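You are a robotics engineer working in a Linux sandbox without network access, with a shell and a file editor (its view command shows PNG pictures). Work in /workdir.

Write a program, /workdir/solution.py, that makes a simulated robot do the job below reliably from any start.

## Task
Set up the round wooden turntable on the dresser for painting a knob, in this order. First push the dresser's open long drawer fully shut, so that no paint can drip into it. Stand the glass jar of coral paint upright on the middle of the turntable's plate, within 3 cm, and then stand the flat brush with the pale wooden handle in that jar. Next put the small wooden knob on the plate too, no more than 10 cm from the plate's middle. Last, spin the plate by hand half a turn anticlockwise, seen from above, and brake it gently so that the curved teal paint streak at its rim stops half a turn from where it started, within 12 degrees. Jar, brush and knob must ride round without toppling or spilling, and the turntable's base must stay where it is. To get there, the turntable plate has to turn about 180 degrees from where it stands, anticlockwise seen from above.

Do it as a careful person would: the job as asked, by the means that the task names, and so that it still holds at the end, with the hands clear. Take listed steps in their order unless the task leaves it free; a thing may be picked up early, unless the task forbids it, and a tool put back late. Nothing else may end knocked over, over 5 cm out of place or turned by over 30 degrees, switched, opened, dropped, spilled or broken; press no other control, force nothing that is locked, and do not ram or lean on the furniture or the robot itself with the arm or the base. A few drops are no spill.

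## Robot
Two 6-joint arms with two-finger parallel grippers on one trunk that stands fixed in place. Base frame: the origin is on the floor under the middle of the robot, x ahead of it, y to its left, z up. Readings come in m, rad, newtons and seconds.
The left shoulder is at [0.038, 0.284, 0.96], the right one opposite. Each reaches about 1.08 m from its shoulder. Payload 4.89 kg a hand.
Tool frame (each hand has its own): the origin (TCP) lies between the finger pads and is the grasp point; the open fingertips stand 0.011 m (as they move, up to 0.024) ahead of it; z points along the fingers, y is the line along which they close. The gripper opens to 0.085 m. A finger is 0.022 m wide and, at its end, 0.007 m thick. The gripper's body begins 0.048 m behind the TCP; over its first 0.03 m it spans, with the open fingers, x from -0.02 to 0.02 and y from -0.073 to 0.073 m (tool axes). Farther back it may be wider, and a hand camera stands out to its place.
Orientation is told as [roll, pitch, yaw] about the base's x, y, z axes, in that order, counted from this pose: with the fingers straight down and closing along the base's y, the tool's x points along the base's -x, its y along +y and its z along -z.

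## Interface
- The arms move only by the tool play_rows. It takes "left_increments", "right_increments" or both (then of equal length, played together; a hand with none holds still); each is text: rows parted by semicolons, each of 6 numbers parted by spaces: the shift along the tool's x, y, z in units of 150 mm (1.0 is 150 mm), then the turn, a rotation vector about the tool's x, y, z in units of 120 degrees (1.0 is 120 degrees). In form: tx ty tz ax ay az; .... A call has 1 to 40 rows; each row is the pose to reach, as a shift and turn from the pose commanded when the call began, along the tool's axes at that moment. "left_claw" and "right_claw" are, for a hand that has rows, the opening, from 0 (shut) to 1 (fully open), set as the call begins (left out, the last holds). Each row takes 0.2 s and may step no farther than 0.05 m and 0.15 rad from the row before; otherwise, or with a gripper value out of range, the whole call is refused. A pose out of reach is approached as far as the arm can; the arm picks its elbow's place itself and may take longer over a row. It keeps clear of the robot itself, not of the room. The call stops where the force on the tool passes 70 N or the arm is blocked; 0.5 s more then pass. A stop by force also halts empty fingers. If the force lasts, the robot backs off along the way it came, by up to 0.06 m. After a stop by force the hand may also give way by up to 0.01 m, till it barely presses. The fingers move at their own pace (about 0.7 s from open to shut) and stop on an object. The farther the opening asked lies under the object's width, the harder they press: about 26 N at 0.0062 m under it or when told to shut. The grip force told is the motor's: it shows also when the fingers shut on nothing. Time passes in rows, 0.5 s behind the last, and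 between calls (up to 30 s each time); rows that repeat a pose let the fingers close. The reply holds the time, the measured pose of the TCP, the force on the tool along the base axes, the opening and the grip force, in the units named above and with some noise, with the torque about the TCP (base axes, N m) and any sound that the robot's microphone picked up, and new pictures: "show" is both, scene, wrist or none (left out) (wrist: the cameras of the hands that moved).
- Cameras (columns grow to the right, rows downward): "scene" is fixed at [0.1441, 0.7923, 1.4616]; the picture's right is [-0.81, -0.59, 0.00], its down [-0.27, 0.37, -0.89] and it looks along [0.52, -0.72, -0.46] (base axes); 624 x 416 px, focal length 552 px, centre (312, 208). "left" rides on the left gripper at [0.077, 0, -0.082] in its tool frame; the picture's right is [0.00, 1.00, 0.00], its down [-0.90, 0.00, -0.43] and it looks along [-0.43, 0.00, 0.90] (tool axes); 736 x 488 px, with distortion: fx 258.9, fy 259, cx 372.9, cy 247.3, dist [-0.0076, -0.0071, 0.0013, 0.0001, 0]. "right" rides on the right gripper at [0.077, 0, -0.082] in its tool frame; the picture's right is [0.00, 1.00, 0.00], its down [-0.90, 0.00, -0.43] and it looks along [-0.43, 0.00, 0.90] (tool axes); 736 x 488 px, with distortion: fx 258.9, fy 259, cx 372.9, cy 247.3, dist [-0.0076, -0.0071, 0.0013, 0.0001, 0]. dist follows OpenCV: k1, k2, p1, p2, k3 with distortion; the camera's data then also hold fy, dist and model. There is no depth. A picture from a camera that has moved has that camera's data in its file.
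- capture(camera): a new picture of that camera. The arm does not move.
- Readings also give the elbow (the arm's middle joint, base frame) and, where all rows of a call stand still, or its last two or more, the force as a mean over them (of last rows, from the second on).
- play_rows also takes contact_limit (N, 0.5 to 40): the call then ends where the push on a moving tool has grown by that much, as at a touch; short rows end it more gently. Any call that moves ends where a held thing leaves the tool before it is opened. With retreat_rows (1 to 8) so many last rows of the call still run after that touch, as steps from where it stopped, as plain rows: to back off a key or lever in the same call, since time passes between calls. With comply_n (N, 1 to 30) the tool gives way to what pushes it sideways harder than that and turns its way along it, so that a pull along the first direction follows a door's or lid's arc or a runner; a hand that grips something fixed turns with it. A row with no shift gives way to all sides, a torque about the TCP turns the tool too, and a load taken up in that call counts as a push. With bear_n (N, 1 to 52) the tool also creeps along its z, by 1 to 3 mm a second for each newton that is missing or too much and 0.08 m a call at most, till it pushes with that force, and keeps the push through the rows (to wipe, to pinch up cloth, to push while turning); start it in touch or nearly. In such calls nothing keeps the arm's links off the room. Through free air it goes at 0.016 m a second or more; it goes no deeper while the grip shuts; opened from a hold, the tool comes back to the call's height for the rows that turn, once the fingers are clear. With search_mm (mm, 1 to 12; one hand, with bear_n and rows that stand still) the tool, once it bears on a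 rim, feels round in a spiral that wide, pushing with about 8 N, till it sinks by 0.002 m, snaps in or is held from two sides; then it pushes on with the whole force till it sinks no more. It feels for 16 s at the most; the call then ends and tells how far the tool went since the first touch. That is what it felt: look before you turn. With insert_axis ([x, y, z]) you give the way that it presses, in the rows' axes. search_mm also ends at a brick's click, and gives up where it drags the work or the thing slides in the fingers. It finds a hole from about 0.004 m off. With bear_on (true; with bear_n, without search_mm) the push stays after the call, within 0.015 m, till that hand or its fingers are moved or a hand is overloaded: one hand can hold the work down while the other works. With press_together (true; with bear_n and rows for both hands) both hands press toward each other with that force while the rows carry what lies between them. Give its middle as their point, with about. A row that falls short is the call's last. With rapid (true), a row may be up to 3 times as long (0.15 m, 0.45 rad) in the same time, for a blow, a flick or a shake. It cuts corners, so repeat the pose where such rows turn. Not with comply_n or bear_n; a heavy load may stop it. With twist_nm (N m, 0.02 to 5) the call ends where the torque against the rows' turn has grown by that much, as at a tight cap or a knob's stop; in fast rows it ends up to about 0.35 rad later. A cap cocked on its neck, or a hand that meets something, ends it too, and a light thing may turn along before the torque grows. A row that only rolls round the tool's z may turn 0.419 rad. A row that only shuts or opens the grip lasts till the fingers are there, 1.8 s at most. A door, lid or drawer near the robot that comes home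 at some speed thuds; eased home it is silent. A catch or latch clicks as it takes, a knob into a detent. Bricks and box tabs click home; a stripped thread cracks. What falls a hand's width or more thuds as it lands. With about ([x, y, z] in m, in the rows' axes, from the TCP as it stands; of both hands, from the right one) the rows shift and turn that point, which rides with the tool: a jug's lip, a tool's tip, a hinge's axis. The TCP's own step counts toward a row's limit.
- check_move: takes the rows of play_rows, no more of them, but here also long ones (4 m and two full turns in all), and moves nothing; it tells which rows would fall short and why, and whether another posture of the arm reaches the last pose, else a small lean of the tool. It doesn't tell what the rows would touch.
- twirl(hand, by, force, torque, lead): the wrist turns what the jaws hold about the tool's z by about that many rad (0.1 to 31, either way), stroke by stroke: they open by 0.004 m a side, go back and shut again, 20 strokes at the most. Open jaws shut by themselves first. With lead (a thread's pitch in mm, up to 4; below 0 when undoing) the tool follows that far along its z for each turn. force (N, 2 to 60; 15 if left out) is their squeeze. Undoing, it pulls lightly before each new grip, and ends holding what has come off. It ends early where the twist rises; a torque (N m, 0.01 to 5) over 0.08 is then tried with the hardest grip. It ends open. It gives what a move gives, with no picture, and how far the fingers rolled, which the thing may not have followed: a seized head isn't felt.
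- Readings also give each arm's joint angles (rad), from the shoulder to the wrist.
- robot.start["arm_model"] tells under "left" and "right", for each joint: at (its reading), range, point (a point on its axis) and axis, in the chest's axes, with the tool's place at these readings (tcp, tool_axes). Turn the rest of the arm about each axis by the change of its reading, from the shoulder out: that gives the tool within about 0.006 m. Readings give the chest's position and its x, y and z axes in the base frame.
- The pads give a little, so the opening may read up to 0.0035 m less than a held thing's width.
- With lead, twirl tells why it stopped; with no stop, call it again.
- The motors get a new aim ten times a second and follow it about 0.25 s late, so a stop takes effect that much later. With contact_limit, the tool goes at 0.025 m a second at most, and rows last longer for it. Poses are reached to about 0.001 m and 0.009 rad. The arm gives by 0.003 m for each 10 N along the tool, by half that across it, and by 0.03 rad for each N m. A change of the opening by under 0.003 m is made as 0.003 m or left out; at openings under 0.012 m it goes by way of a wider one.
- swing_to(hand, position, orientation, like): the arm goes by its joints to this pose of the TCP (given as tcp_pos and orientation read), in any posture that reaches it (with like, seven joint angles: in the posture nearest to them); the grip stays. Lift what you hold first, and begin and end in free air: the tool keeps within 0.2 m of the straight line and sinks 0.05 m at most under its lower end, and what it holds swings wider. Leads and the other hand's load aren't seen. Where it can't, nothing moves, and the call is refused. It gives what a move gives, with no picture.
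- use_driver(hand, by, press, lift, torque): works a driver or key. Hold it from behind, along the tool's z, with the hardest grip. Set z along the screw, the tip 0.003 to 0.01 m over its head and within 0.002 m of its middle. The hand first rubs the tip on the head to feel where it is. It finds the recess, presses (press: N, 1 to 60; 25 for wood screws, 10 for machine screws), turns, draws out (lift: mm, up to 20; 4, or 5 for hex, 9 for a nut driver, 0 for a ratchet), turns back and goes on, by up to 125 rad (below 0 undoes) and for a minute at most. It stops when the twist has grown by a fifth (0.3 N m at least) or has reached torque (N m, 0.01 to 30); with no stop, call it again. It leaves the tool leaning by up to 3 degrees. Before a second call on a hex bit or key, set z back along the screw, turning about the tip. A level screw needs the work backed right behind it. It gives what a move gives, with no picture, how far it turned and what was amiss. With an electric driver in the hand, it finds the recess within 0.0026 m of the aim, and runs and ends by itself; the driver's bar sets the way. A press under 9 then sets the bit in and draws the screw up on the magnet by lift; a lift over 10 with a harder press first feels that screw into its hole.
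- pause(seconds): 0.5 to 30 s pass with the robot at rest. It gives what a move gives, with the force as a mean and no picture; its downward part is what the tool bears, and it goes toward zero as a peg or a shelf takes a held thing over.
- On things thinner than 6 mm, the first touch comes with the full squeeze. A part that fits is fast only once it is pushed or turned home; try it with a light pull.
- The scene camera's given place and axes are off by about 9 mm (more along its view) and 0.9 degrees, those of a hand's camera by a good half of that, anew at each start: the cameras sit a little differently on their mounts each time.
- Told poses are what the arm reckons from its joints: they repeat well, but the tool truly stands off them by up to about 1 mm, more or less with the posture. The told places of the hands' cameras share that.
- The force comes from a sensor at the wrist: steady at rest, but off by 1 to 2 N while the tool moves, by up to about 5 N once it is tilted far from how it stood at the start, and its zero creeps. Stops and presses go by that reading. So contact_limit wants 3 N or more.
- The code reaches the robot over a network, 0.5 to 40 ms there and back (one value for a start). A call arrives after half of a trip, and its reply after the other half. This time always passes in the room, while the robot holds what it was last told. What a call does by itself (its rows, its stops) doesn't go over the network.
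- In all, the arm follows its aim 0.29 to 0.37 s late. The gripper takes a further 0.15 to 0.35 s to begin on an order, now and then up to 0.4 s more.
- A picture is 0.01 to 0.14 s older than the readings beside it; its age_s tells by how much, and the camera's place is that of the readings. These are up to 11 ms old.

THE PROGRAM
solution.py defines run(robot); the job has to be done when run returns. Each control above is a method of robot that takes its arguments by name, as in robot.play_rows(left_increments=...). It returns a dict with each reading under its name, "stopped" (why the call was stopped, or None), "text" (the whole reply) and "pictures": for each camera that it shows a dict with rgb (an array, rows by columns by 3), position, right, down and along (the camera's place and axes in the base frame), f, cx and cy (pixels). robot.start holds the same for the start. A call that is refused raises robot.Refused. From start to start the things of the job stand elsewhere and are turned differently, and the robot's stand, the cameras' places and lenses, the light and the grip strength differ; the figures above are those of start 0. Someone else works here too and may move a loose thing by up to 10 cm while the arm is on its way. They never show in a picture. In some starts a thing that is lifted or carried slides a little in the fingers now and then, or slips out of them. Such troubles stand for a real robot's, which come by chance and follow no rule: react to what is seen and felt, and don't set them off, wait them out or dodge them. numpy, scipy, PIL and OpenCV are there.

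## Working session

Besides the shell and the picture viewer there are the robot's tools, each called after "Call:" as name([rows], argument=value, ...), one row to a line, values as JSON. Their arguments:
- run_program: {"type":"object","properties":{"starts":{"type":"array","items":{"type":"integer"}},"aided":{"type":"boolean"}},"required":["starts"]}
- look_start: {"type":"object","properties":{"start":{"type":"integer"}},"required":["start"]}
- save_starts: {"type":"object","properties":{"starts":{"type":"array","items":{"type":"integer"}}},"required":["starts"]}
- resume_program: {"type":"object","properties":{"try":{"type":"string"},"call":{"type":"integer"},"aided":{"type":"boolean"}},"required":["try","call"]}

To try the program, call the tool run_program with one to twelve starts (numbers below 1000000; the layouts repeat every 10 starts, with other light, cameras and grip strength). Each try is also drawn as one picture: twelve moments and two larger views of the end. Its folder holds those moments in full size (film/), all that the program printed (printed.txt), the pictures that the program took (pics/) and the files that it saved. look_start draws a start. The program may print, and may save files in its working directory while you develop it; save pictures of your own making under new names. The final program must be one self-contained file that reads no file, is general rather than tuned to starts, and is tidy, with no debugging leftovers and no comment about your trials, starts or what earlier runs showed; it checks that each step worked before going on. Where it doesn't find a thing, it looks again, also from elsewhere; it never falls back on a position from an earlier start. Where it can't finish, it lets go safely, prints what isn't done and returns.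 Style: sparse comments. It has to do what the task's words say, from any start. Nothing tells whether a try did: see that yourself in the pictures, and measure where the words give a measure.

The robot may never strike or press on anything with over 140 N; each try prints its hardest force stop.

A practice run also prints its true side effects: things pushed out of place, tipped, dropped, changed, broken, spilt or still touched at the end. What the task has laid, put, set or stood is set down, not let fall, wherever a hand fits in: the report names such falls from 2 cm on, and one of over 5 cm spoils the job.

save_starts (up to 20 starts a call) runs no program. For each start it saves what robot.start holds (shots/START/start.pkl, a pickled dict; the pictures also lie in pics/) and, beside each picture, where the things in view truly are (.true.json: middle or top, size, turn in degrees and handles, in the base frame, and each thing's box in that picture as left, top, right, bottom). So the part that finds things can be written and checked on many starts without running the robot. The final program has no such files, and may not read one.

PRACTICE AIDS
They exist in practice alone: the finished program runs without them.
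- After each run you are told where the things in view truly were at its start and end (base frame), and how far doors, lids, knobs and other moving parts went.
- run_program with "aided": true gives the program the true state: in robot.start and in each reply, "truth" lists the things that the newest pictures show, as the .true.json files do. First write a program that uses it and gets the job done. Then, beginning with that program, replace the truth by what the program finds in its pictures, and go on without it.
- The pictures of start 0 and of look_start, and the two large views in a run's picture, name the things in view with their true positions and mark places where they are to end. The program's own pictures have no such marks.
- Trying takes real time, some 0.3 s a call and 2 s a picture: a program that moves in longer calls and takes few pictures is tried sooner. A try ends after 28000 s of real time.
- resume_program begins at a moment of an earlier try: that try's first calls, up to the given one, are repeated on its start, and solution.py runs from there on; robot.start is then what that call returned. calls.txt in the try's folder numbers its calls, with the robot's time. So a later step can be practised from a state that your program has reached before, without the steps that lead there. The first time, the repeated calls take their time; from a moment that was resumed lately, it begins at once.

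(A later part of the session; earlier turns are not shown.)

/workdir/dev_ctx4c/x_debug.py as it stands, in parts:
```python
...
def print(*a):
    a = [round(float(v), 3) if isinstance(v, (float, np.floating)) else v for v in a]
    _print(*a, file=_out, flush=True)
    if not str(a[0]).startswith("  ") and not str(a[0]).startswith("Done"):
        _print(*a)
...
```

```bash
cd /workdir/dev; cat p3_see.py
```

```text
# ---------------------------------------------------------------- finding things

PLATE_RADIUS, PLATE_RISE, PLATE_THICK = 0.150, 0.036, 0.016
JAR_RADIUS, JAR_HEIGHT, JAR_FLOOR = 0.042, 0.085, 0.007
KNOB_HEIGHT, KNOB_TIPPED = 0.030, deg(72)
BRUSH_HALF, BRUSH_THICK = 0.107, 0.016


def round_shape(*levels, count=24):
    return np.array([r * heading(a) + [0, 0, z] for r, z in levels
                     for a in np.arange(count) * 2 * math.pi / count])


def flat_shape(*stations):
    """Stations along x, each with its half width and half thickness."""
    return np.array([(x, w * c, t * s) for x, w, t in stations
                     for c, s in ((1, .3), (.7, 1), (-.7, 1), (-1, .3), (-1, -.3), (-.7, -1), (.7, -1), (1, -.3))])


# Convex parts with their colours. Jar and knob have their origin at the foot, the brush in its
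# middle with x toward the bristles.
PLATE = [(round_shape((PLATE_RADIUS, -PLATE_THICK), (PLATE_RADIUS - 0.001, 0), count=60), "tan")]
JAR = [(round_shape((0.0355, 0), (0.040, 0.007), (0.0405, JAR_HEIGHT - 0.001), count=36), "coral")]
KNOB = [(round_shape((0.007, 0.012), (0.0168, 0.0205), (0.0168, 0.022), (0.0143, 0.0272), (0.006, 0.0297)), "tan"),
        (round_shape((0.010, 0), (0.010, 0.002), (0.0065, 0.007), count=16), "tan")]
BRUSH = [(flat_shape((-0.107, .004, .003), (-0.097, .010, .005), (-0.055, .013, .007), (-0.008, .0105, .006)), "tan"),
         (flat_shape((-0.007, .0105, .006), (0.019, .017, .007)), "tan"),
         (flat_shape((0.021, .018, .007), (0.061, .018, .007)), "drab"),
         (flat_shape((0.063, .018, .006), (0.105, .0205, .005)), "drab")]
SHAPES = {"jar": JAR, "knob": KNOB, "brush": BRUSH}
POINTS = {name: np.vstack([points for points, _ in shape]) for name, shape in SHAPES.items()}
# The knob stands, stands on its head or lies on its side: yaw and tilt of its axis.
KNOB_ATTITUDES = [(0, 0), (0, math.pi), *((deg(a), KNOB_TIPPED) for a in range(0, 360, 30))]


def resting(name, R, spot):
    """Pose with rotation R in which a thing rests with its middle over the spot."""
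    points = POINTS[name]
    middle = R[:, 2] * (points[:, 2].min() + points[:, 2].max()) / 2
    return pose(R, spot - (*middle[:2], (points @ R[2]).min()))


def spot_under(name, T):
    points = POINTS[name]
    middle = apply(T, Z * (points[:, 2].min() + points[:, 2].max()) / 2)
    return np.array([*middle[:2], apply(T, points)[:, 2].min()])


def ramp(x, zero, one):
    return np.clip((x - zero) / (one - zero), 0, 1)


def classes(view):
    """How far each pixel belongs to each colour class, from 0 to 1."""
    if view.classes is None:
        rgb = blur(view.rgb, 0.6)
        warm, yellow, light = colours(rgb)
        wood = yellowness(rgb)
        if wood.mean() > 0.01:
            warm = warm - np.clip(np.median(warm[wood]) - 0.25, -0.1, 0.1)
        light = light - (np.median(light[wood]) if wood.mean() > 0.01 else np.percentile(light, 75))
        lit, top = ramp(light, -1.0, -0.65), ramp(yellow, 0.50, 0.74)
        red = ramp(warm - 0.35 * yellow, 0.17, 0.30)
        coral = red * ramp(light, -1.5, -1.1)
        view.classes = {
            "yellow": top * (1 - red),
            "coral": cv2.morphologyEx(coral, cv2.MORPH_CLOSE, np.ones((5, 5))),
            "tan": (1 - top) * ramp(yellow, 0.08, 0.18) * ramp(warm, 0.0, 0.08) * (1 - red) * lit,
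            "grey": ramp(yellow, 0.35, 0.15) * ramp(warm, 0.18, 0.08) * lit,
            "dark": ramp(light, -0.45, -0.8) * (1 - top),
            "shade": ramp(light, -0.35, -0.7),
            "teal": ramp(warm, -0.1, -0.4) * ramp(light, -1.5, -1.1),
        }
        view.classes["drab"] = np.minimum(view.classes["grey"] + view.classes["dark"], 1 - view.classes["teal"])
    return view.classes


def unhidden(view, covers):
    """Mask of the pixels behind neither the gripper nor one of the given point sets."""
    mask = view.clear.astype(np.uint8)
    for points in covers:
        cv2.fillConvexPoly(mask, view.hull(apply(inverse(view.place), points)), 0)
    return cv2.erode(mask, np.ones((3, 3))).astype(np.float32)


def layers(views, points, images, covers=()):
    """Each picture's values at the points, and their weights. Surfaces seen at a low angle look pale and count less."""
    values, weights = [], []
    for v, image in zip(views, images):
        both, seen = v.sample(points, np.dstack([image, unhidden(v, covers)]).astype(np.float32))
        away = v.eye - points
        values.append(both[..., 0])
        weights.append(both[..., 1] * seen * ramp(away[..., 2] / np.linalg.norm(away, axis=-1), 0.3, 0.55))
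    return np.array(values), np.array(weights, np.float32)


def chart(views, points, colour, covers=()):
    """A colour's evidence (-1 to 1) at the points, and how many pictures see each."""
    values, weights = layers(views, points, [2 * classes(v)[colour] - 1 for v in views], covers)
    return (values * weights).sum(0) / np.maximum(weights.sum(0), 0.4), weights.sum(0)


def ring_mean(image, cell, inner, outer):
    n = int(outer / cell) + 1
    r = np.hypot(*np.mgrid[-n:n + 1, -n:n + 1]) * cell
    kernel = ((r >= inner) & (r <= outer)).astype(np.float32)
    return cv2.filter2D(image, -1, kernel / kernel.sum(), borderType=cv2.BORDER_CONSTANT)


def best_cell(grid, score):
    at = np.unravel_index(np.argmax(score), score.shape)
    return grid.place(at), score[at]


class Silhouette:
    """Scores poses of a shape by the colour evidence that its outline encloses in some pictures."""

    def __init__(self, shape, views, covers=()):
        self.shape, self.sums = shape, []
        for v in views:
            known = unhidden(v, covers)
            sums = {}
            for colour in {c for _, c in shape}:
                both = np.dstack([(2 * classes(v)[colour] - 1) * known, known])
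                sums[colour] = np.cumsum(np.pad(both, ((1, 1), (1, 1), (0, 0))), 1)
            self.sums.append((v, sums))

    def enclosed(self, T, pictures=None):
        """For each part the sums of evidence, of pixels in sight and of all pixels (Green's theorem)."""
        total = np.zeros((len(self.shape), 3))
        for view, sums in pictures or self.sums:
            for part, (points, colour) in zip(total, self.shape):
                a = cv2.convexHull(view.project(apply(T, points)).astype(np.float32))[:, 0]
                if a.min() < -999:
                    part[2] += 1000
                    continue
                edge = np.roll(a, -1, 0) - a
                n = int(np.clip(np.abs(edge[:, 1]).max() / 2, 2, 30))
                at = a[:, None] + edge[:, None] * ((np.arange(n) + 0.5) / n)[:, None]
                values = cv2.remap(sums[colour], (at + (0.5, 1)).astype(np.float32), None, cv2.INTER_LINEAR,
                                   borderMode=cv2.BORDER_REPLICATE)
                part += edge[:, 1] @ np.dstack([values, at[..., 0]]).mean(1)
        return total

    def fit(self, place, steps, rounds=5):
        """Pattern search over the arguments of place. Gives the pose, and for each part its mean
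        evidence and its share in sight."""
        steps, x = np.array(steps, float), np.zeros(len(steps))
        moves = np.eye(len(x))
        moves = [*moves, *(a + s * b for a, b in itertools.combinations(moves, 2) for s in (1, -1))]
        shares = [s[1] / max(s[2], 1) for s in (self.enclosed(place(*x), [p]).sum(0) for p in self.sums)]
        pictures = [p for p, share in zip(self.sums, shares) if share >= 0.8 * max(shares)]
        best = self.enclosed(place(*x), pictures)
        for _ in range(rounds):
            for _ in range(12):
                before = best
                for move in (s * m * steps for m in moves for s in (1, -1)):
                    trial = self.enclosed(place(*(x + move)), pictures)
                    if trial[:, 0].sum() > best[:, 0].sum():
                        x, best = x + move, trial
                if best is before:
                    break
            steps /= 2
        return place(*x), best[:, 0] / np.maximum(best[:, 1], 1), best[:, 1] / np.maximum(best[:, 2], 1)


class Outline(Silhouette):
    """Scores poses of a shape by the steps in brightness that run along its outline."""

    def __init__(self, shape, views, covers, near):
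        self.shape, self.sums = shape, []
        for v in views:
            sigma = max(1.0, 0.0007 * v.f[0] / np.linalg.norm(v.eye - near))
            down, right = np.gradient(blur(colours(v.rgb)[2] + 0.2 * classes(v)["tan"], sigma) * sigma)
            self.sums.append((v, np.dstack([right, down, unhidden(v, covers)]).astype(np.float32)))

    def enclosed(self, T, pictures=None):
        total = np.zeros((len(self.shape), 3))
        for view, slopes in pictures or self.sums:
            hulls = [cv2.convexHull(view.project(apply(T, p)).astype(np.float32))[:, 0] for p, _ in self.shape]
            if min(a.min() for a in hulls) < -999:
                total[:, 2] += 1000
                continue
            depths = [np.linalg.norm(apply(T, p.mean(0)) - view.eye) for p, _ in self.shape]
            for part, a, depth in zip(total, hulls, depths):
                nearer = [b for b, d in zip(hulls, depths) if d < depth]
                edge = np.roll(a, -1, 0) - a
                at, length = a + edge / 2, np.linalg.norm(edge, axis=1)
                right, down, known = cv2.remap(slopes, at[None], None, cv2.INTER_LINEAR)[0].T
                across, along = np.abs(right * edge[:, 1] - down * edge[:, 0]), np.abs(right * edge[:, 0] + down * edge[:, 1])
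                bare = np.array([all(cv2.pointPolygonTest(b, p, False) < 0 for b in nearer) for p in at.tolist()])
                fits = (across - along) / (np.hypot(right, down) + 0.008) - 0.2 * length
                part += (bare * known @ fits, bare * known @ length, bare @ length)
        return total


class Top:
    """The dresser's top: frame has its origin at the middle of the front edge, x toward the wall."""

    def __init__(self, frame, depth, width):
        self.frame, self.depth, self.width = frame, depth, width
        self.z = frame[2, 3]
        self.middle = apply(frame, [depth / 2, 0, 0])

    def inset(self, points):
        """How far points lie within the top's edges."""
        p = (np.asarray(points)[..., :2] - self.frame[:2, 3]) @ self.frame[:2, :2]
        return np.minimum(np.minimum(p[..., 0], self.depth - p[..., 0]), self.width / 2 - np.abs(p[..., 1]))

    def grid(self, cell):
        return Grid(self.middle, np.abs(self.frame[:2, :2]) @ [self.depth / 2, self.width / 2] + 0.03, cell)


def find_top(views, z):
    """The top is the rectangle that is yellow in every picture, but for the things on it."""
    grid = Grid((0.85, 0), (0.5, 0.8), 0.003)
    values, weights = layers(views, grid.points(z), [classes(v)["yellow"] for v in views])
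    agreed = blur(np.where(weights > 0.8, values, 1).min(0) * (weights.max(0) > 0.8), 0.7)
    labels, _ = ndimage.label(ndimage.binary_opening(agreed > 0.5, np.ones((5, 5))))
    xy = grid.xy[np.isin(labels, np.flatnonzero(np.bincount(labels.ravel())[1:] > 1000) + 1)]
    if len(xy) < 10000:
        return None

    def edge(ends):
        crowds = (np.abs(ends[:, None] - ends) < 0.003)
        crowd = crowds[np.argmax(crowds.sum(1))]
        return ends[crowd].mean(), crowd.sum()

    def sides(angle):
        p, out = xy @ turn(Z, angle)[:2, :2], []
        for axis in (0, 1):
            bands = np.round(p[:, 1 - axis] / 0.012).astype(int)
            bands, index = bands - bands.min() + 1, np.unique(bands - bands.min() + 1)
            out += [edge(np.array(end(p[:, axis], bands, index))) for end in (ndimage.minimum, ndimage.maximum)]
        return np.array(out)

    angle = max(np.radians(np.arange(-12, 12.1, 1)), key=lambda a: sides(a)[:, 1].sum())
    angles = angle + np.radians(np.arange(-1, 1.1, 0.2))
    support = np.array([sides(a)[:, 1].sum() for a in angles])
    angle = angles[support > 0.95 * support.max()].mean()
    front, back, right, left = sides(angle)[:, 0] + (-0.001, 0.002, -0.002, 0.002)
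    R = turn(Z, angle)
    return Top(pose(R, R @ [front, (left + right) / 2, z]), back - front, left - right)


def find_drawer(views, top):
    """Upper inner edge of an open drawer's front, as (x, z) in the top's frame, or None."""
    xs, zs, ys = np.arange(-0.36, 0.06, 0.004), np.arange(-0.60, -0.08, 0.005), np.linspace(-0.3, 0.3, 21)
    x, z, y = np.meshgrid(xs, zs, ys, indexing="ij")
    points = apply(top.frame, np.stack([x, y, z], -1)).reshape(len(xs), -1, 3)
    total, count = 0, 0
    for v in views:
        values, seen = v.sample(points, np.dstack([classes(v)["yellow"], classes(v)["shade"]]))
        values, seen = values.reshape(x.shape + (2,)), seen.reshape(x.shape)
        mean = (values * seen[..., None]).sum(2) / np.maximum(seen.sum(2), 1)[..., None]
        contrast = mean[..., 0] * (1 - mean[..., 1]) - mean[..., 1]
        step = (sum(np.roll(contrast, k, 0) - np.roll(contrast, -k, 0) for k in (1, 2)) / 4).clip(0)
        step *= (seen.mean(2) > 0.3) & (np.roll(mean[..., 1], -2, 0) > 0.4)
        step[:2] = step[-2:] = 0
        total, count = total + step, count + (step > 0.3)
    i, k = np.unravel_index(np.argmax(total), total.shape)
    return np.array([xs[i], zs[k]]) if count[i, k] >= 2 else None


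def find_plate(views, top):
    grid, z = top.grid(0.004), top.z + PLATE_RISE
    xy, _ = best_cell(grid, ring_mean(chart(views, grid.points(z), "tan")[0], grid.cell, 0.09, PLATE_RADIUS))
    T, quality, share = Silhouette(PLATE, views).fit(lambda x, y: pose(p=[*(xy + (x, y)), z]), (0.004, 0.004))
    return T[:3, 3] if quality[0] > 0.5 and share[0] > 0.35 else None


def spot_jar(views, grid, z, allowed, covers):
    """Rough pose of the jar standing at height z within the allowed cells, and a score."""
    levels = [ring_mean(chart(views, grid.points(z + h), "coral", covers)[0], grid.cell, 0, 0.036) for h in (0.01, 0.04, 0.07)]
    xy, score = best_cell(grid, np.where(allowed, np.mean(levels, 0), -1))
    return pose(p=[*xy, z]), score


def spot_knob(views, grid, z, allowed, covers):
    head = ring_mean(chart(views, grid.points(z + 0.024), "tan", covers)[0], grid.cell, 0, 0.014)
    wood, count = chart(views, grid.points(z + 0.018), "yellow", covers)
    wood, known = wood * allowed, (count > 0.4) * allowed.astype(np.float32)
    around = ring_mean(wood, grid.cell, 0.025, 0.035) / np.maximum(ring_mean(known, grid.cell, 0.025, 0.035), 0.4)
    xy, score = best_cell(grid, np.where(allowed, np.minimum(head, around) + 0.1 * (head + around), -1))
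    return pose(p=[*xy, z]), score - 0.3


def spot_brush(views, grid, z, allowed, covers):
    z += BRUSH_THICK / 2
    parts = {"tan": BRUSH[:2], "grey": BRUSH[2:3], "dark": BRUSH[3:]}
    charts = {c: chart(views, grid.points(z + 0.003), c, covers)[0] for c in parts}
    n, finds = int(BRUSH_HALF / grid.cell) + 3, []
    for yaw in np.radians(np.arange(0, 360, 5)):
        score = 0
        for colour, evidence in charts.items():
            kernel = np.zeros((2 * n + 1, 2 * n + 1), np.float32)
            for points, _ in parts[colour]:
                corners = (points @ turn(Z, yaw).T)[:, [1, 0]] / grid.cell + n
                cv2.fillConvexPoly(kernel, cv2.convexHull(np.round(corners).astype(np.int32)), 1)
            score = score + cv2.filter2D(evidence, -1, kernel / (3 * kernel.sum()), borderType=cv2.BORDER_CONSTANT)
        xy, score = best_cell(grid, np.where(allowed, score, -1))
        finds.append((pose(turn(Z, yaw), [*xy, z]), score))
    return max(finds, key=lambda f: f[1])


def fit_jar(rough, views, covers):
    """Pose of the jar near its rough pose, or None where it isn't there."""
    T, quality, share = Silhouette(JAR, views, covers).fit(lambda x, y: shifted(rough, (x, y, 0)), (0.003, 0.003))
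    if DEBUG: print("   fit jar", quality, share)
    return T if quality[0] > 0.65 and share[0] > 0.5 else None


def propped_brush(middle, yaw, plate):
    """Pose of the brush that lies on the plate, or from its rim down to the top."""
    along = np.linspace(-BRUSH_HALF, BRUSH_HALF, 109)
    over = along[np.linalg.norm((middle + along[:, None] * heading(yaw) - plate)[:, :2], axis=1) < PLATE_RADIUS]
    rim = min(over, key=abs, default=BRUSH_HALF)
    slope = PLATE_RISE / (rim + math.copysign(BRUSH_HALF, rim)) if abs(rim) > 0.001 else 0.0
    return pose(turn(Z, yaw) @ turn(Y, -math.asin(slope)), [*middle[:2], plate[2] + BRUSH_THICK / 2 - slope * rim])


def fit_brush(rough, views, covers, plate):
    """Pose of the lying brush near its rough pose, or None where it isn't there."""
    def place(x, y, a):
        T = rough @ pose(turn(Z, a), (x, y, 0))
        return propped_brush(T[:3, 3], bearing(T[:3, 0]), plate) if rough[2, 3] > plate[2] - 0.02 else T

    T, quality, share = Silhouette(BRUSH, views, covers).fit(place, (0.003, 0.003, 0.03))
    if DEBUG: print("   fit brush", quality, share)
    return T if quality[0] > 0.5 and share[0] > 0.4 and np.all((quality[2:] > 0.3) | (share[2:] < 0.5)) else None


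def knob_pose(middle, yaw, tilt):
    """Pose of the knob that rests with its middle over a point, its head tilted toward yaw."""
    return resting("knob", turn(Z, yaw) @ turn(Y, tilt), middle)


def fit_knob(spots, views, covers, attitudes=KNOB_ATTITUDES):
    """Pose of the knob near one of the spots, in one of the attitudes (yaw and tilt), or None."""
    outline, colour = Outline(KNOB, views, covers, spots[0]), Silhouette(KNOB[:1], views, covers)
    offsets = [np.array([x, y, 0]) for x, y in itertools.product(np.linspace(-0.006, 0.006, 5), repeat=2)]
    support = lambda T: outline.enclosed(T)[:, 0].sum()
    tries = [max(((spot + by, *attitude) for by in offsets), key=lambda t: support(knob_pose(*t)))
             for spot in spots for attitude in attitudes]
    fits = [outline.fit(lambda x, y, a: knob_pose(middle + (x, y, 0), yaw + a * math.sin(tilt), tilt), (0.0015, 0.0015, 0.15), 3)
            for middle, yaw, tilt in sorted(tries, key=lambda t: -support(knob_pose(*t)))[:5]]
    T, quality, share = max(fits, key=lambda f: support(f[0]))
    tan, known, _ = colour.enclosed(T)[0]
    if DEBUG: print("   fit knob", quality, share, tan / max(known, 1), [(round(math.degrees(math.acos(f[0][2, 2]))), round(support(f[0]))) for f in fits])
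    return T if quality[0] > 0.15 and share[0] > 0.55 and tan > 0.3 * known else None


def knob_spots_on_plate(views, plate, covers):
    """The knob has the plate's colour and shows only by its shading."""
    grid, reliefs, spots = Grid(plate, PLATE_RADIUS, 0.002), [], []
    for v in views:
        warm, yellow, light = colours(blur(v.rgb, 0.8))
        plain = cv2.erode(((np.abs(yellow - 0.35) < 0.25) & (np.abs(warm - 0.25) < 0.2)).astype(np.uint8), np.ones((5, 5)))
        reliefs.append(np.minimum(np.abs(light - blur(light, 3)) / 0.04, 1) * plain)
    values, weights = layers(views, grid.points(plate[2] + 0.017), reliefs, covers)
    over_knob = lambda image: ring_mean(image.sum(0), grid.cell, 0, 0.019)
    score = over_knob(values * weights) / np.maximum(over_knob(weights), 0.7) * (grid.distance(plate) < PLATE_RADIUS - 0.005)
    for _ in range(4):
        xy, _ = best_cell(grid, score)
        spots.append(np.array([*xy, plate[2]]))
        score *= grid.distance(xy) > 0.015
    return spots


def find_clutter(views, top, covers):
    """Balls that fill what else lies on the top."""
    grid = top.grid(0.004)
    wood, count = chart(views, grid.points(top.z + 0.008), "yellow", covers)
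    taken = ndimage.binary_opening((wood < -0.2) & (count > 1.5) & (top.inset(grid.xy) > 0.012), np.ones((3, 3)))
    labels, _ = ndimage.label(taken)
    taken &= (np.bincount(labels.ravel()) * grid.cell ** 2 > 0.0025)[labels]
    radius = np.minimum(ndimage.distance_transform_edt(ndimage.binary_fill_holes(taken)) * grid.cell, 0.022)
    return np.dstack([grid.points(top.z + 0.012), radius])[::3, ::3][radius[::3, ::3] > 0]


def leaning_brush(jar, azimuth, lean):
    """Pose of the brush with its tip on the jar's floor and its underside on the rim."""
    R = turn(Z, azimuth + math.pi) @ turn(Y, math.pi / 2 - lean)
    out = 0.027 - (JAR_HEIGHT - JAR_FLOOR) * math.tan(lean)
    tip = jar + heading(azimuth) * max(out, -0.028) + Z * (JAR_FLOOR + 0.005 * math.sin(lean))
    return pose(R, tip - BRUSH_HALF * R[:, 0])


def find_brush_in_jar(views, jar, covers):
    """The brush takes on the paint's colour when it is dipped."""
    shape = Silhouette([(BRUSH[0][0], "coral")], views, covers)
    tries = itertools.product(np.radians(np.arange(0, 360, 6)), np.radians(np.arange(6, 42, 4)))
    a, lean = max(tries, key=lambda t: shape.enclosed(leaning_brush(jar, *t))[0, 0])
    T, quality, share = shape.fit(lambda da, dl, x, y: shifted(leaning_brush(jar, a + da, lean + dl), (x, y, 0)),
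                                  (0.05, 0.03, 0.002, 0.002), 3)
    if DEBUG: print("   brush in jar", math.degrees(a), math.degrees(lean), T[:3, 3], quality, share)
    return T if quality[0] > 0.3 and share[0] > 0.3 and is_standing_brush("brush", T) else None


def is_standing_brush(name, place):
    return name == "brush" and place[2, 0] < -0.5


def find_brush_in_hand(tcp, held, views, covers):
    """Pose of the brush, which may have slid and swung between the pads since it was gripped, or None."""
    pads, shape = pose(p=(0, 0, 0.014)), Silhouette(BRUSH, views, covers)
    place = lambda by, a: tcp @ pads @ pose(turn(Y, a)) @ inverse(held @ pads) @ pose(p=by * Z)
    tries = itertools.product((0, -0.008, 0.008), np.radians(np.arange(-60, 61, 4)))
    first = max(tries, key=lambda t: shape.enclosed(place(*t))[:, 0].sum())
    T, quality, share = shape.fit(lambda *by: place(*np.add(first, by)), (0.004, 0.04), 4)
    if DEBUG: print("   in hand", first, quality, share)
    return T if quality[-1] > 0.3 and share[-1] > 0.4 else None


def paint_marks(views, plate, covers=()):
    """The teal marks on the plate by radius and angle, and which of those cells are in sight."""
    radii, angles = np.arange(0.05, 0.146, 0.003), np.radians(np.arange(360))
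    points = plate + radii[:, None, None] * np.array([heading(a) for a in angles])
    values, weights = layers(views, points, [classes(v)["teal"] for v in views], covers)
    weights *= 1 - layers(views, points, [classes(v)["dark"] for v in views])[0]
    return blur((values * weights).sum(0) / np.maximum(weights.sum(0), 0.5), 1.0), (weights.sum(0) > 0.5).astype(float)


def turned_since(before, now):
    """Angle by which the marks have turned, or None where they don't match."""
    (a, seen_a), (b, seen_b) = before, now
    slide = lambda p, q: np.fft.irfft(np.conj(np.fft.rfft(p)) * np.fft.rfft(q)).sum(0)
    score = slide(a, b) / np.sqrt(np.maximum(slide(a * a, seen_b), 0.15 * (a * a).sum() + 1)
                                  * np.maximum(slide(seen_a, b * b), 1))
    best = np.argmax(score)
    if DEBUG: print("   marks", best, score[best], np.roll(score, -best)[15:-15].max())
    return deg(best) if score[best] > 0.6 else None
```

```bash
cd /workdir; ls runs; cat runs/013_start0/trace.txt | cut -c1-200 | head -150
```

```text
002_start0
002_start1
003_start4
004_start1
004_start16
004_start5
004_start7
005_start4
006_start4
006_start5
007_start0
007_start3
008_start0
008_start3
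008_start6
009_start0
009_start1
009_start2
009_start4
009_start5
009_start6
009_start7
009_start8
009_start9
010_start11
010_start15
010_start20
010_start22
010_start23
010_start24
010_start26
010_start27
010_start28
010_start29
010_start31
010_start35
011_start0
011_start6
012_start2
012_start3
012_start4
012_start9
013_start0
013_start1
013_start5
013_start7
013_start8
013_start9
    pic 0 left ['run', 'run', 'survey']
    pic 1 right ['run', 'run', 'survey']
    pic 2 left ['run', 'run', 'survey']
    pic 3 right ['run', 'run', 'survey']
    pic 4 left ['run', 'run', 'survey']
    pic 5 right ['run', 'run', 'survey']
    pic 6 left ['run', 'run', 'survey']
    pic 7 right ['run', 'run', 'survey']
    pic 8 left ['run', 'run', 'survey']
    pic 9 right ['run', 'run', 'survey']
   cal 331 0.15 [  4.4  -0.4   2.2 -11.    6.9   6.    1.7   0.3  -0.2   0.8  -6.2   1.4 904.8]
   cal 1075 0.12 [  4.3  -0.4   2.2 -11.1   6.8   5.2   1.9   0.7  -0.2   1.4  -6.5   1.  904.6]
   cal 1357 0.14 [  4.6  -0.5   2.2 -11.2   6.5   4.8   2.2   0.8  -0.1   1.8  -7.    0.6 904.5]
   spot jar [1.024  0.293  0.9053] 0.989
   fit jar [0.9045] [0.9742]
  FOUND jar [1.027 0.296 0.948] 0 0 err [ 1.  1. -0.] true yaw/tilt 147.0 0 pic 9
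   spot brush [ 0.973  -0.151   0.9133] 0.758
   fit brush [0.8948 0.8226 0.5253 0.9688] [0.9786 0.9937 0.9798 0.8737]
  FOUND brush [ 0.973 -0.151  0.913] -36 0 err [3. 0. 0.] true yaw/tilt -37.0 0 pic 9
   spot knob [0.772  0.458  0.9053] 0.676
   fit knob [0.4662 0.1199] [1. 1.] 0.931 [(0, 241)]
  FOUND knob [0.77  0.458 0.92 ] 0 0 err [1. 1. 0.] true yaw/tilt -159.0 0 pic 9
Done: look over the dresser
  drawer [-0.052 -0.25 ] 0.392 left (0.02, -0.0, 0.5235987755982988)
     . l 27.7 [0.4615 0.0204 1.0758] [ 2.  -0.8  0.4] 0.0  
     . l 30.7 [0.4605 0.0203 0.6254] [ 2.1 -1.6  1.2] 0.0  
     . l 34.9 [0.5779 0.0201 0.6232] [-14.7  -0.3   0.9] 0.0  
     . l 35.7 [0.5805 0.02   0.6235] [-16.4   0.    1. ] 0.0  
     . l 36.5 [0.5835 0.02   0.6235] [-16.3  -0.8   1.2] 0.0  
     . l 37.3 [0.5859 0.0202 0.6233] [-16.2  -1.2   0.9] 0.0  
     . l 38.1 [0.5899 0.0198 0.6231] [-15.8  -1.4   1.1] 0.0  
     . l 38.9 [0.5915 0.0199 0.6234] [-17.8  -1.6   1.1] 0.0  
     . l 39.7 [0.5916 0.0199 0.6235] [-26.3   0.    2.8] 0.0  
  drawer pushed 0.011 0.007 [-26.3   0.    2.8]
     . l 41.9 [0.4601 0.0203 0.6264] [ 1.8 -1.3  0.2] 0.0  
     . l 45.8 [0.4615 0.0192 1.0753] [ 1.8 -1.6  1. ] 0.0851  
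    pic 10 left ['run', 'shut_drawer', 'shut_drawer']
    pic 11 right ['run', 'shut_drawer', 'shut_drawer']
Done: shut the drawer
  PLAN jar left cost 1.31 grip 1.07 tilt 30 yaw 3 open 0.03 held [-0.007  0.038  0.078] -> tilt 30 yaw -23 [0.711 0.001 0.941] axis z 1.00 [2, 1, 2]
     . l 50.1 [0.9575 0.3314 1.0961] [ 1.3 -1.8  0.7] 0.03  
    pic 12 left ['fetch', 'pick', 'recheck']
   fit jar [0.9417] [1.]
  FOUND jar [1.025 0.297 0.948] 0 0 err [-1.  2. -0.] true yaw/tilt 147.0 0 pic 12
     . l 51.9 [1.0171 0.3341 1.0314] [ 1.1 -1.5  0.9] 0.03  
    pic 13 left ['fetch', 'pick', 'recheck']
   fit jar [0.9145] [0.993]
  FOUND jar [1.025 0.297 0.948] 0 0 err [-1.  2. -0.] true yaw/tilt 147.0 0 pic 13
     . l 53.0 [1.0181 0.3347 1.031 ] [ 1.6 -1.8  0.9] 0.03  
     . l 56.2 [1.0182 0.3348 0.9828] [ 1.9 -1.4  1.4] 0.03  
     . l 57.5 [1.018  0.3347 0.9829] [ 1.5 -1.6  1.6] 0.0076  
     . l 60.1 [0.9383 0.2549 0.9947] [ 1.8 -1.  -3. ] 0.0076  
  INJECT drop jar 10 41 [0.9408 0.2171 0.9173]
     . l 61.3 [0.9033 0.221  0.9949] [ 2.  -0.7  0.8] 0.0304  
     . l 62.7 [0.9035 0.2199 0.9962] [ 2.4 -3.6  3.2] 0.0063  
Trying again: injected.
     . l 66.1 [0.6065 0.1177 1.1848] [ 0.3 -1.1 -0.5] 0.0851  
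    pic 14 left ['tour', 'inspect', 'watch']
     . r 69.4 [ 0.6064 -0.1157  1.1839] [-0.2  0.8  0.1] 0.0851  
    pic 15 right ['tour', 'inspect', 'watch']
   spot jar [0.892  0.176  0.9053] 0.975
   fit jar [0.937] [0.9931]
  FOUND jar [0.893 0.178 0.948] 0 0 err [-0.  2. -0.] true yaw/tilt 136.0 0 pic 15
  PLAN jar left cost 0.46 grip 0.33 tilt 10 yaw -6 open 0.03 held [0.003 0.038 0.078] -> tilt 10 yaw -23 [0.711 0.001 0.941] axis z 1.00 [2, 1, 2]
     . r 73.2 [ 0.4408 -0.3801  1.2991] [-0.4  0.5  0.3] 0.0851  
     . l 76.3 [0.8575 0.2168 1.1056] [ 0.6 -0.5  0.6] 0.0297  
    pic 16 left ['fetch', 'pick', 'recheck']
   fit jar [0.8514] [0.9969]
  FOUND jar [0.894 0.178 0.948] 0 0 err [ 1.  2. -0.] true yaw/tilt 136.0 0 pic 16
     . l 78.0 [0.8959 0.2154 1.0308] [ 0.6 -1.   1.6] 0.0297  
    pic 17 left ['fetch', 'pick', 'recheck']
   fit jar [0.8185] [0.9331]
  FOUND jar [0.893 0.178 0.948] 0 0 err [-0.  2. -0.] true yaw/tilt 136.0 0 pic 17
     . l 80.0 [0.8951 0.216  1.0309] [ 0.9 -1.3  0.8] 0.0297  
     . l 83.2 [0.8951 0.2163 0.9827] [ 0.  -0.6  0.8] 0.0297  
     . l 84.6 [0.8952 0.2163 0.9827] [ 0.4 -0.7  1.3] 0.0056  
     . l 86.2 [0.8646 0.1834 0.9947] [ 0.7 -0.4 -2.5] 0.0056  
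     . l 87.6 [0.8647 0.1835 1.0386] [ 0.4 -0.8 -2.8] 0.0056  
     . l 91.6 [0.7242 0.0371 1.0385] [ 1.   0.  -3.3] 0.0056  
     . l 92.4 [0.7243 0.0372 1.0388] [ 1.  -0.2 -3. ] 0.0056  
     . l 93.4 [0.7241 0.0365 1.0311] [ 0.7 -0.7 -2.1] 0.0056  
     . l 95.8 [0.7246 0.0371 1.0188] [ 0.7 -0.6 -0.6] 0.0056 stopped in row 9 (left hand): the force on the tool changed by as much as w 
  set down jar [0.     0.     0.1481]
     . l 97.2 [0.7236 0.0365 1.019 ] [ 0.7 -0.4  0.6] 0.03  
     . l 99.8 [0.6872 0.0423 1.1405] [ 0.8 -0.5  0.2] 0.03  
     . l 101.4 [0.6055 0.1172 1.1836] [ 0.7 -1.4  0.3] 0.0848  
    pic 18 left ['review', 'inspect', 'watch']
     . r 104.0 [ 0.6064 -0.1147  1.1838] [-0.6  0.6  0. ] 0.0851  
    pic 19 right ['review', 'inspect', 'watch']
  plate [-0.25  0.    0.  ]
   fit jar [0.9502] [1.]
  FOUND jar [0.712 0.002 0.984] -17 0 err [ 1.  2. -0.] true yaw/tilt 120.0 0 pic 19
Done: stand the jar on the plate
  NUDGE right [ 0.9668 -0.1129  0.9347] [ 0.9432 -0.1452  0.9347] [ 0.9582 -0.1735  0.9133] -28.093
     . l 108.7 [0.4402 0.3796 1.2999] [ 1.1 -2.2  0.1] 0.0848  
     . r 111.3 [ 0.9432 -0.1148  0.9905] [-0.7  0.2  0.2] 0.0  
     . r 115.1 [ 0.9664 -0.1135  0.9336] [-0.7  0.4  0.5] 0.0  
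     . r 117.7 [ 0.943  -0.1462  0.9338] [-0.5  1.3  0.5] 0.0  
     . r 119.1 [ 0.9234 -0.1411  0.9875] [-0.7  0.1 -0.6] 0.0  
     . l 121.6 [0.6052 0.1169 1.1836] [ 0.9 -1.6  0. ] 0.0848  
    pic 20 left ['tour', 'inspect', 'watch']
     . r 124.4 [ 0.6037 -0.1142  1.1817] [-0.7  0.7  0. ] 0.0848  
    pic 21 right ['tour', 'inspect', 'watch']
   brush in jar 354.0 22.0 [ 0.7464 -0.0094  1.0504] [-1.] [0.2571]
   spot brush [ 0.967  -0.166   0.9133] 0.705
   fit brush [0.9821 0.8373 0.5734 0.9937] [1.0001 0.9999 0.9996 1.0002]
  FOUND brush [ 0.967 -0.165  0.913] -2 0 err [3. 1. 0.] true yaw/tilt -2.0 0 pic 21
  PLAN brush right cost 0.53 grip 0.04 tilt 12 yaw -2 open 0.047 held [-0.048  0.     0.019] -> tilt 47 yaw 38 [0.737 0.021 1.043] axis z 0.52 [1, 57]
     . l 130.2 [0.4403 0.3797 1.2995] [ 0.7 -1.  -0.7] 0.0848  
     . r 132.4 [ 0.8714 -0.1627  1.0409] [-1.   0.2  0.8] 0.0469  
    pic 22 right ['fetch', 'pick', 'recheck']
   fit brush [0.9721 0.894  0.6449 1.051 ] [1.     0.9929 1.0004 0.9687]
  FOUND brush [ 0.966 -0.165  0.913] -2 0 err [2. 1. 0.] true yaw/tilt -2.0 0 pic 22
     . r 134.1 [ 0.9101 -0.1638  0.9665] [-1.1  0.3 -0.1] 0.0469  
    pic 23 right ['fetch', 'pick', 'recheck']
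   fit brush [0.9423 0.9147 0.4576 1.0007] [1.0006 0.9999 1.0011 0.9901]
  FOUND brush [ 0.965 -0.165  0.913] -2 0 err [1. 1. 0.] true yaw/tilt -2.0 0 pic 23
     . r 135.1 [ 0.9093 -0.1628  0.9667] [-0.4  0.2  0. ] 0.0469  
     . r 137.5 [ 0.9169 -0.1634  0.932 ] [-0.6  0.2  0.5] 0.0469  
     . r 138.9 [ 0.9172 -0.1631  0.9316] [-0.5  0.5  0.1] 0.0264  
     . r 146.0 [ 0.8715 -0.0909  1.0852] [-0.6  0.1 -0.3] 0.0264  
  INJECT drop brush 32 71 [ 0.9089 -0.1204  1.0656]
     . r 147.2 [ 0.8633 -0.0754  1.0985] [-0.1  0.4  0. ] 0.0469  
     . r 148.6 [ 0.8633 -0.0751  1.0986] [-0.3  0.6  0.3] 0.0  
Trying again: the brush slipped out of the fingers.
     . r 150.0 [ 0.8633 -0.0751  1.0986] [-0.4  0.2  0.3] 0.0221  
     . r 151.4 [ 0.8633 -0.0757  1.1475] [-0.3  0.1 -0.7] 0.0221  
     . l 153.8 [0.606  0.1167 1.1837] [ 0.  -1.4 -0.4] 0.0848  
    pic 24 left ['tour', 'inspect', 'watch']
     . r 157.3 [ 0.6065 -0.115   1.1831] [-0.4  0.7 -0.5] 0.0848  
    pic 25 right ['tour', 'inspect', 'watch']
   brush in jar 228.0 38.0 [ 0.6536 -0.1084  1.0203] [-1.2277] [0.0365]
   spot brush [ 0.907  -0.088   0.9133] 0.727
   fit brush [0.8028 0.7909 0.6269 0.8888] [0.8614 1.0389 1.0041 0.9991]
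  FOUND brush [ 0.908 -0.087  0.913] -84 0 err [1. 4. 0.] true yaw/tilt -85.0 0 pic 25
  PLAN brush left cost 3.72 grip 3.35 tilt 42 yaw -84 open 0.035 held [-0.031 -0.     0.019] -> tilt 17 yaw -8 [ 0.743 -0.002  1.043] axis z 0.52 [1, 38]
     . r 164.2 [ 0.4407 -0.3801  1.3001] [0.  0.9 0.2] 0.0848  
     . l 166.6 [0.8717 0.0242 1.0233] [-0.1 -1.3 -1.6] 0.0347  
    pic 26 left ['fetch', 'pick', 'recheck']
   fit brush [0.9373 0.9177 0.2114 0.7855] [0.9999 1.     1.0001 0.9994]
  FOUND brush None ([0.907, -0.091, 0.913], -85.0, 0)
     . l 169.3 [0.6053 0.1176 1.1836] [ 0.  -1.4  0. ] 0.0851  
    pic 27 left ['tour', 'inspect', 'watch']
     . r 171.8 [ 0.6064 -0.1144  1.1842] [-0.3  1.1  0.3] 0.0848  
    pic 28 right ['tour', 'inspect', 'watch']
   brush in jar 222.0 38.0 [ 0.6533 -0.0579  1.0348] [-0.9925] [0.225]
   spot brush [ 0.907  -0.088   0.9133] 0.728
   fit brush [0.7964 0.7995 0.6411 0.884 ] [0.8612 1.0292 1.0096 0.9973]
  FOUND brush [ 0.908 -0.087  0.913] -84 0 err [1. 4. 0.] true yaw/tilt -85.0 0 pic 28
  PLAN brush left cost 3.79 grip 3.42 tilt 42 yaw -84 open 0.035 held [-0.031  0.     0.019] -> tilt 17 yaw -8 [ 0.743 -0.002  1.043] axis z 0.52 [1, 38]
```

```bash
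cd /workdir; ls runs/013_start0/pics | head -70 | tr '\n' ' '; grep -h "fit brush" runs/0{09,10,11,12,13}_*/trace.txt | awk '{print}' | sed 's/[][]/ /g' | awk '{printf "%s %s %s %s | %s %s %s %s\n",$3,$4,$5,$6,$7,$8,$9,$10}' | sort -k3 -n | head -30
```

```text
000_left.json 000_left.png 000_right.json 000_right.png 000_scene.json 000_scene.png 002_left.json 002_left.png 003_right.json 003_right.png 005_left.json 005_left.png 006_right.json 006_right.png 009_left.json 009_left.png 010_right.json 010_right.png 012_left.json 012_left.png 013_right.json 013_right.png 016_left.json 016_left.png 017_right.json 017_right.png 033_left.json 033_left.png 034_right.json 034_right.png 037_left.json 037_left.png 039_left.json 039_left.png 049_left.json 049_left.png 052_right.json 052_right.png 056_left.json 056_left.png 058_left.json 058_left.png 074_left.json 074_left.png 077_right.json 077_right.png 086_left.json 086_left.png 089_right.json 089_right.png 093_right.json 093_right.png 095_right.json 095_right.png 107_left.json 107_left.png 109_right.json 109_right.png 113_left.json 113_left.png 115_left.json 115_left.png 117_right.json 117_right.png 121_left.json 121_left.png 123_left.json 123_left.png 125_right.json 125_right.png 0.9253 0.9358 0.1906 0.7973 | 0.9998 1. 0.9998 1.0006
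0.946 0.948 0.1913 0.7796 | 0.9999 1.0007 0.8833 0.6764
0.935 0.9366 0.2007 0.7887 | 1.0002 1.0004 1.0002 1.0007
0.948 0.9309 0.2076 0.8195 | 1.0001 0.9999 0.8692 0.6709
0.9373 0.9177 0.2114 0.7855 | 0.9999 1. 1.0001 0.9994
0.9386 0.9394 0.2229 0.8204 | 1.0003 1.0003 0.8715 0.6459
0.9501 0.9633 0.3692 0.9002 | 0.9989 0.9758 0.8184 0.7527
0.924 0.9711 0.3767 0.7794 | 0.9984 0.9801 0.9459 0.9297
0.8659 0.9159 0.3987 0.8983 | 0.9993 1.0039 1.004 0.9379
0.9258 0.9218 0.4005 0.8867 | 0.9996 0.9938 1.0012 1.0004
0.9067 0.8978 0.4199 0.8648 | 1.0001 1.0025 0.9999 0.9997
0.924 0.9318 0.4384 0.7912 | 0.9984 0.971 0.9726 0.9583
0.9509 0.96 0.444 0.8792 | 1.0013 0.9906 1.0029 0.9741
0.9351 0.9279 0.4549 0.8951 | 1. 0.9992 0.9992 0.9635
0.9423 0.9147 0.4576 1.0007 | 1.0006 0.9999 1.0011 0.9901
0.8898 0.8894 0.4645 0.9981 | 0.9787 0.9969 0.9651 0.7609
0.9067 0.8902 0.4897 0.965 | 1.0006 0.9981 0.9908 0.9994
0.8869 0.9108 0.4956 0.7419 | 1. 1.0024 0.9888 0.9981
0.9089 0.9869 0.5209 0.9211 | 0.9998 0.9958 0.9804 0.9161
0.8948 0.8226 0.5253 0.9688 | 0.9786 0.9937 0.9798 0.8737
0.9488 0.9502 0.5312 0.8572 | 1.0001 0.981 0.8829 0.633
0.872 0.9212 0.5447 0.8292 | 1.0001 0.9968 0.9977 0.9949
0.8977 0.9017 0.5489 0.7041 | 0.8898 1.0006 0.9994 0.9992
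0.9282 0.9664 0.553 0.8781 | 0.998 1.0008 1.0024 0.9877
0.9056 0.9157 0.5667 0.8121 | 0.9871 0.9958 1.0003 0.9984
0.9821 0.8373 0.5734 0.9937 | 1.0001 0.9999 0.9996 1.0002
0.9263 0.953 0.5772 0.8167 | 0.9999 0.9921 0.855 0.7965
0.9475 0.959 0.5852 0.8921 | 0.9994 1.001 0.9977 0.9554
0.8206 0.9691 0.5886 0.8087 | 0.937 0.9797 0.8371 0.818
0.9138 0.8944 0.5888 0.8521 | 1.0005 0.9993 1.0027 0.9999
```

```bash
cd /workdir; python3 -c "
from PIL import Image
a=Image.open('runs/013_start0/pics/113_left.png');print(a.size)
a.resize((1104,732)).save('/tmp/v.png')"
```

```text
(736, 488)
```

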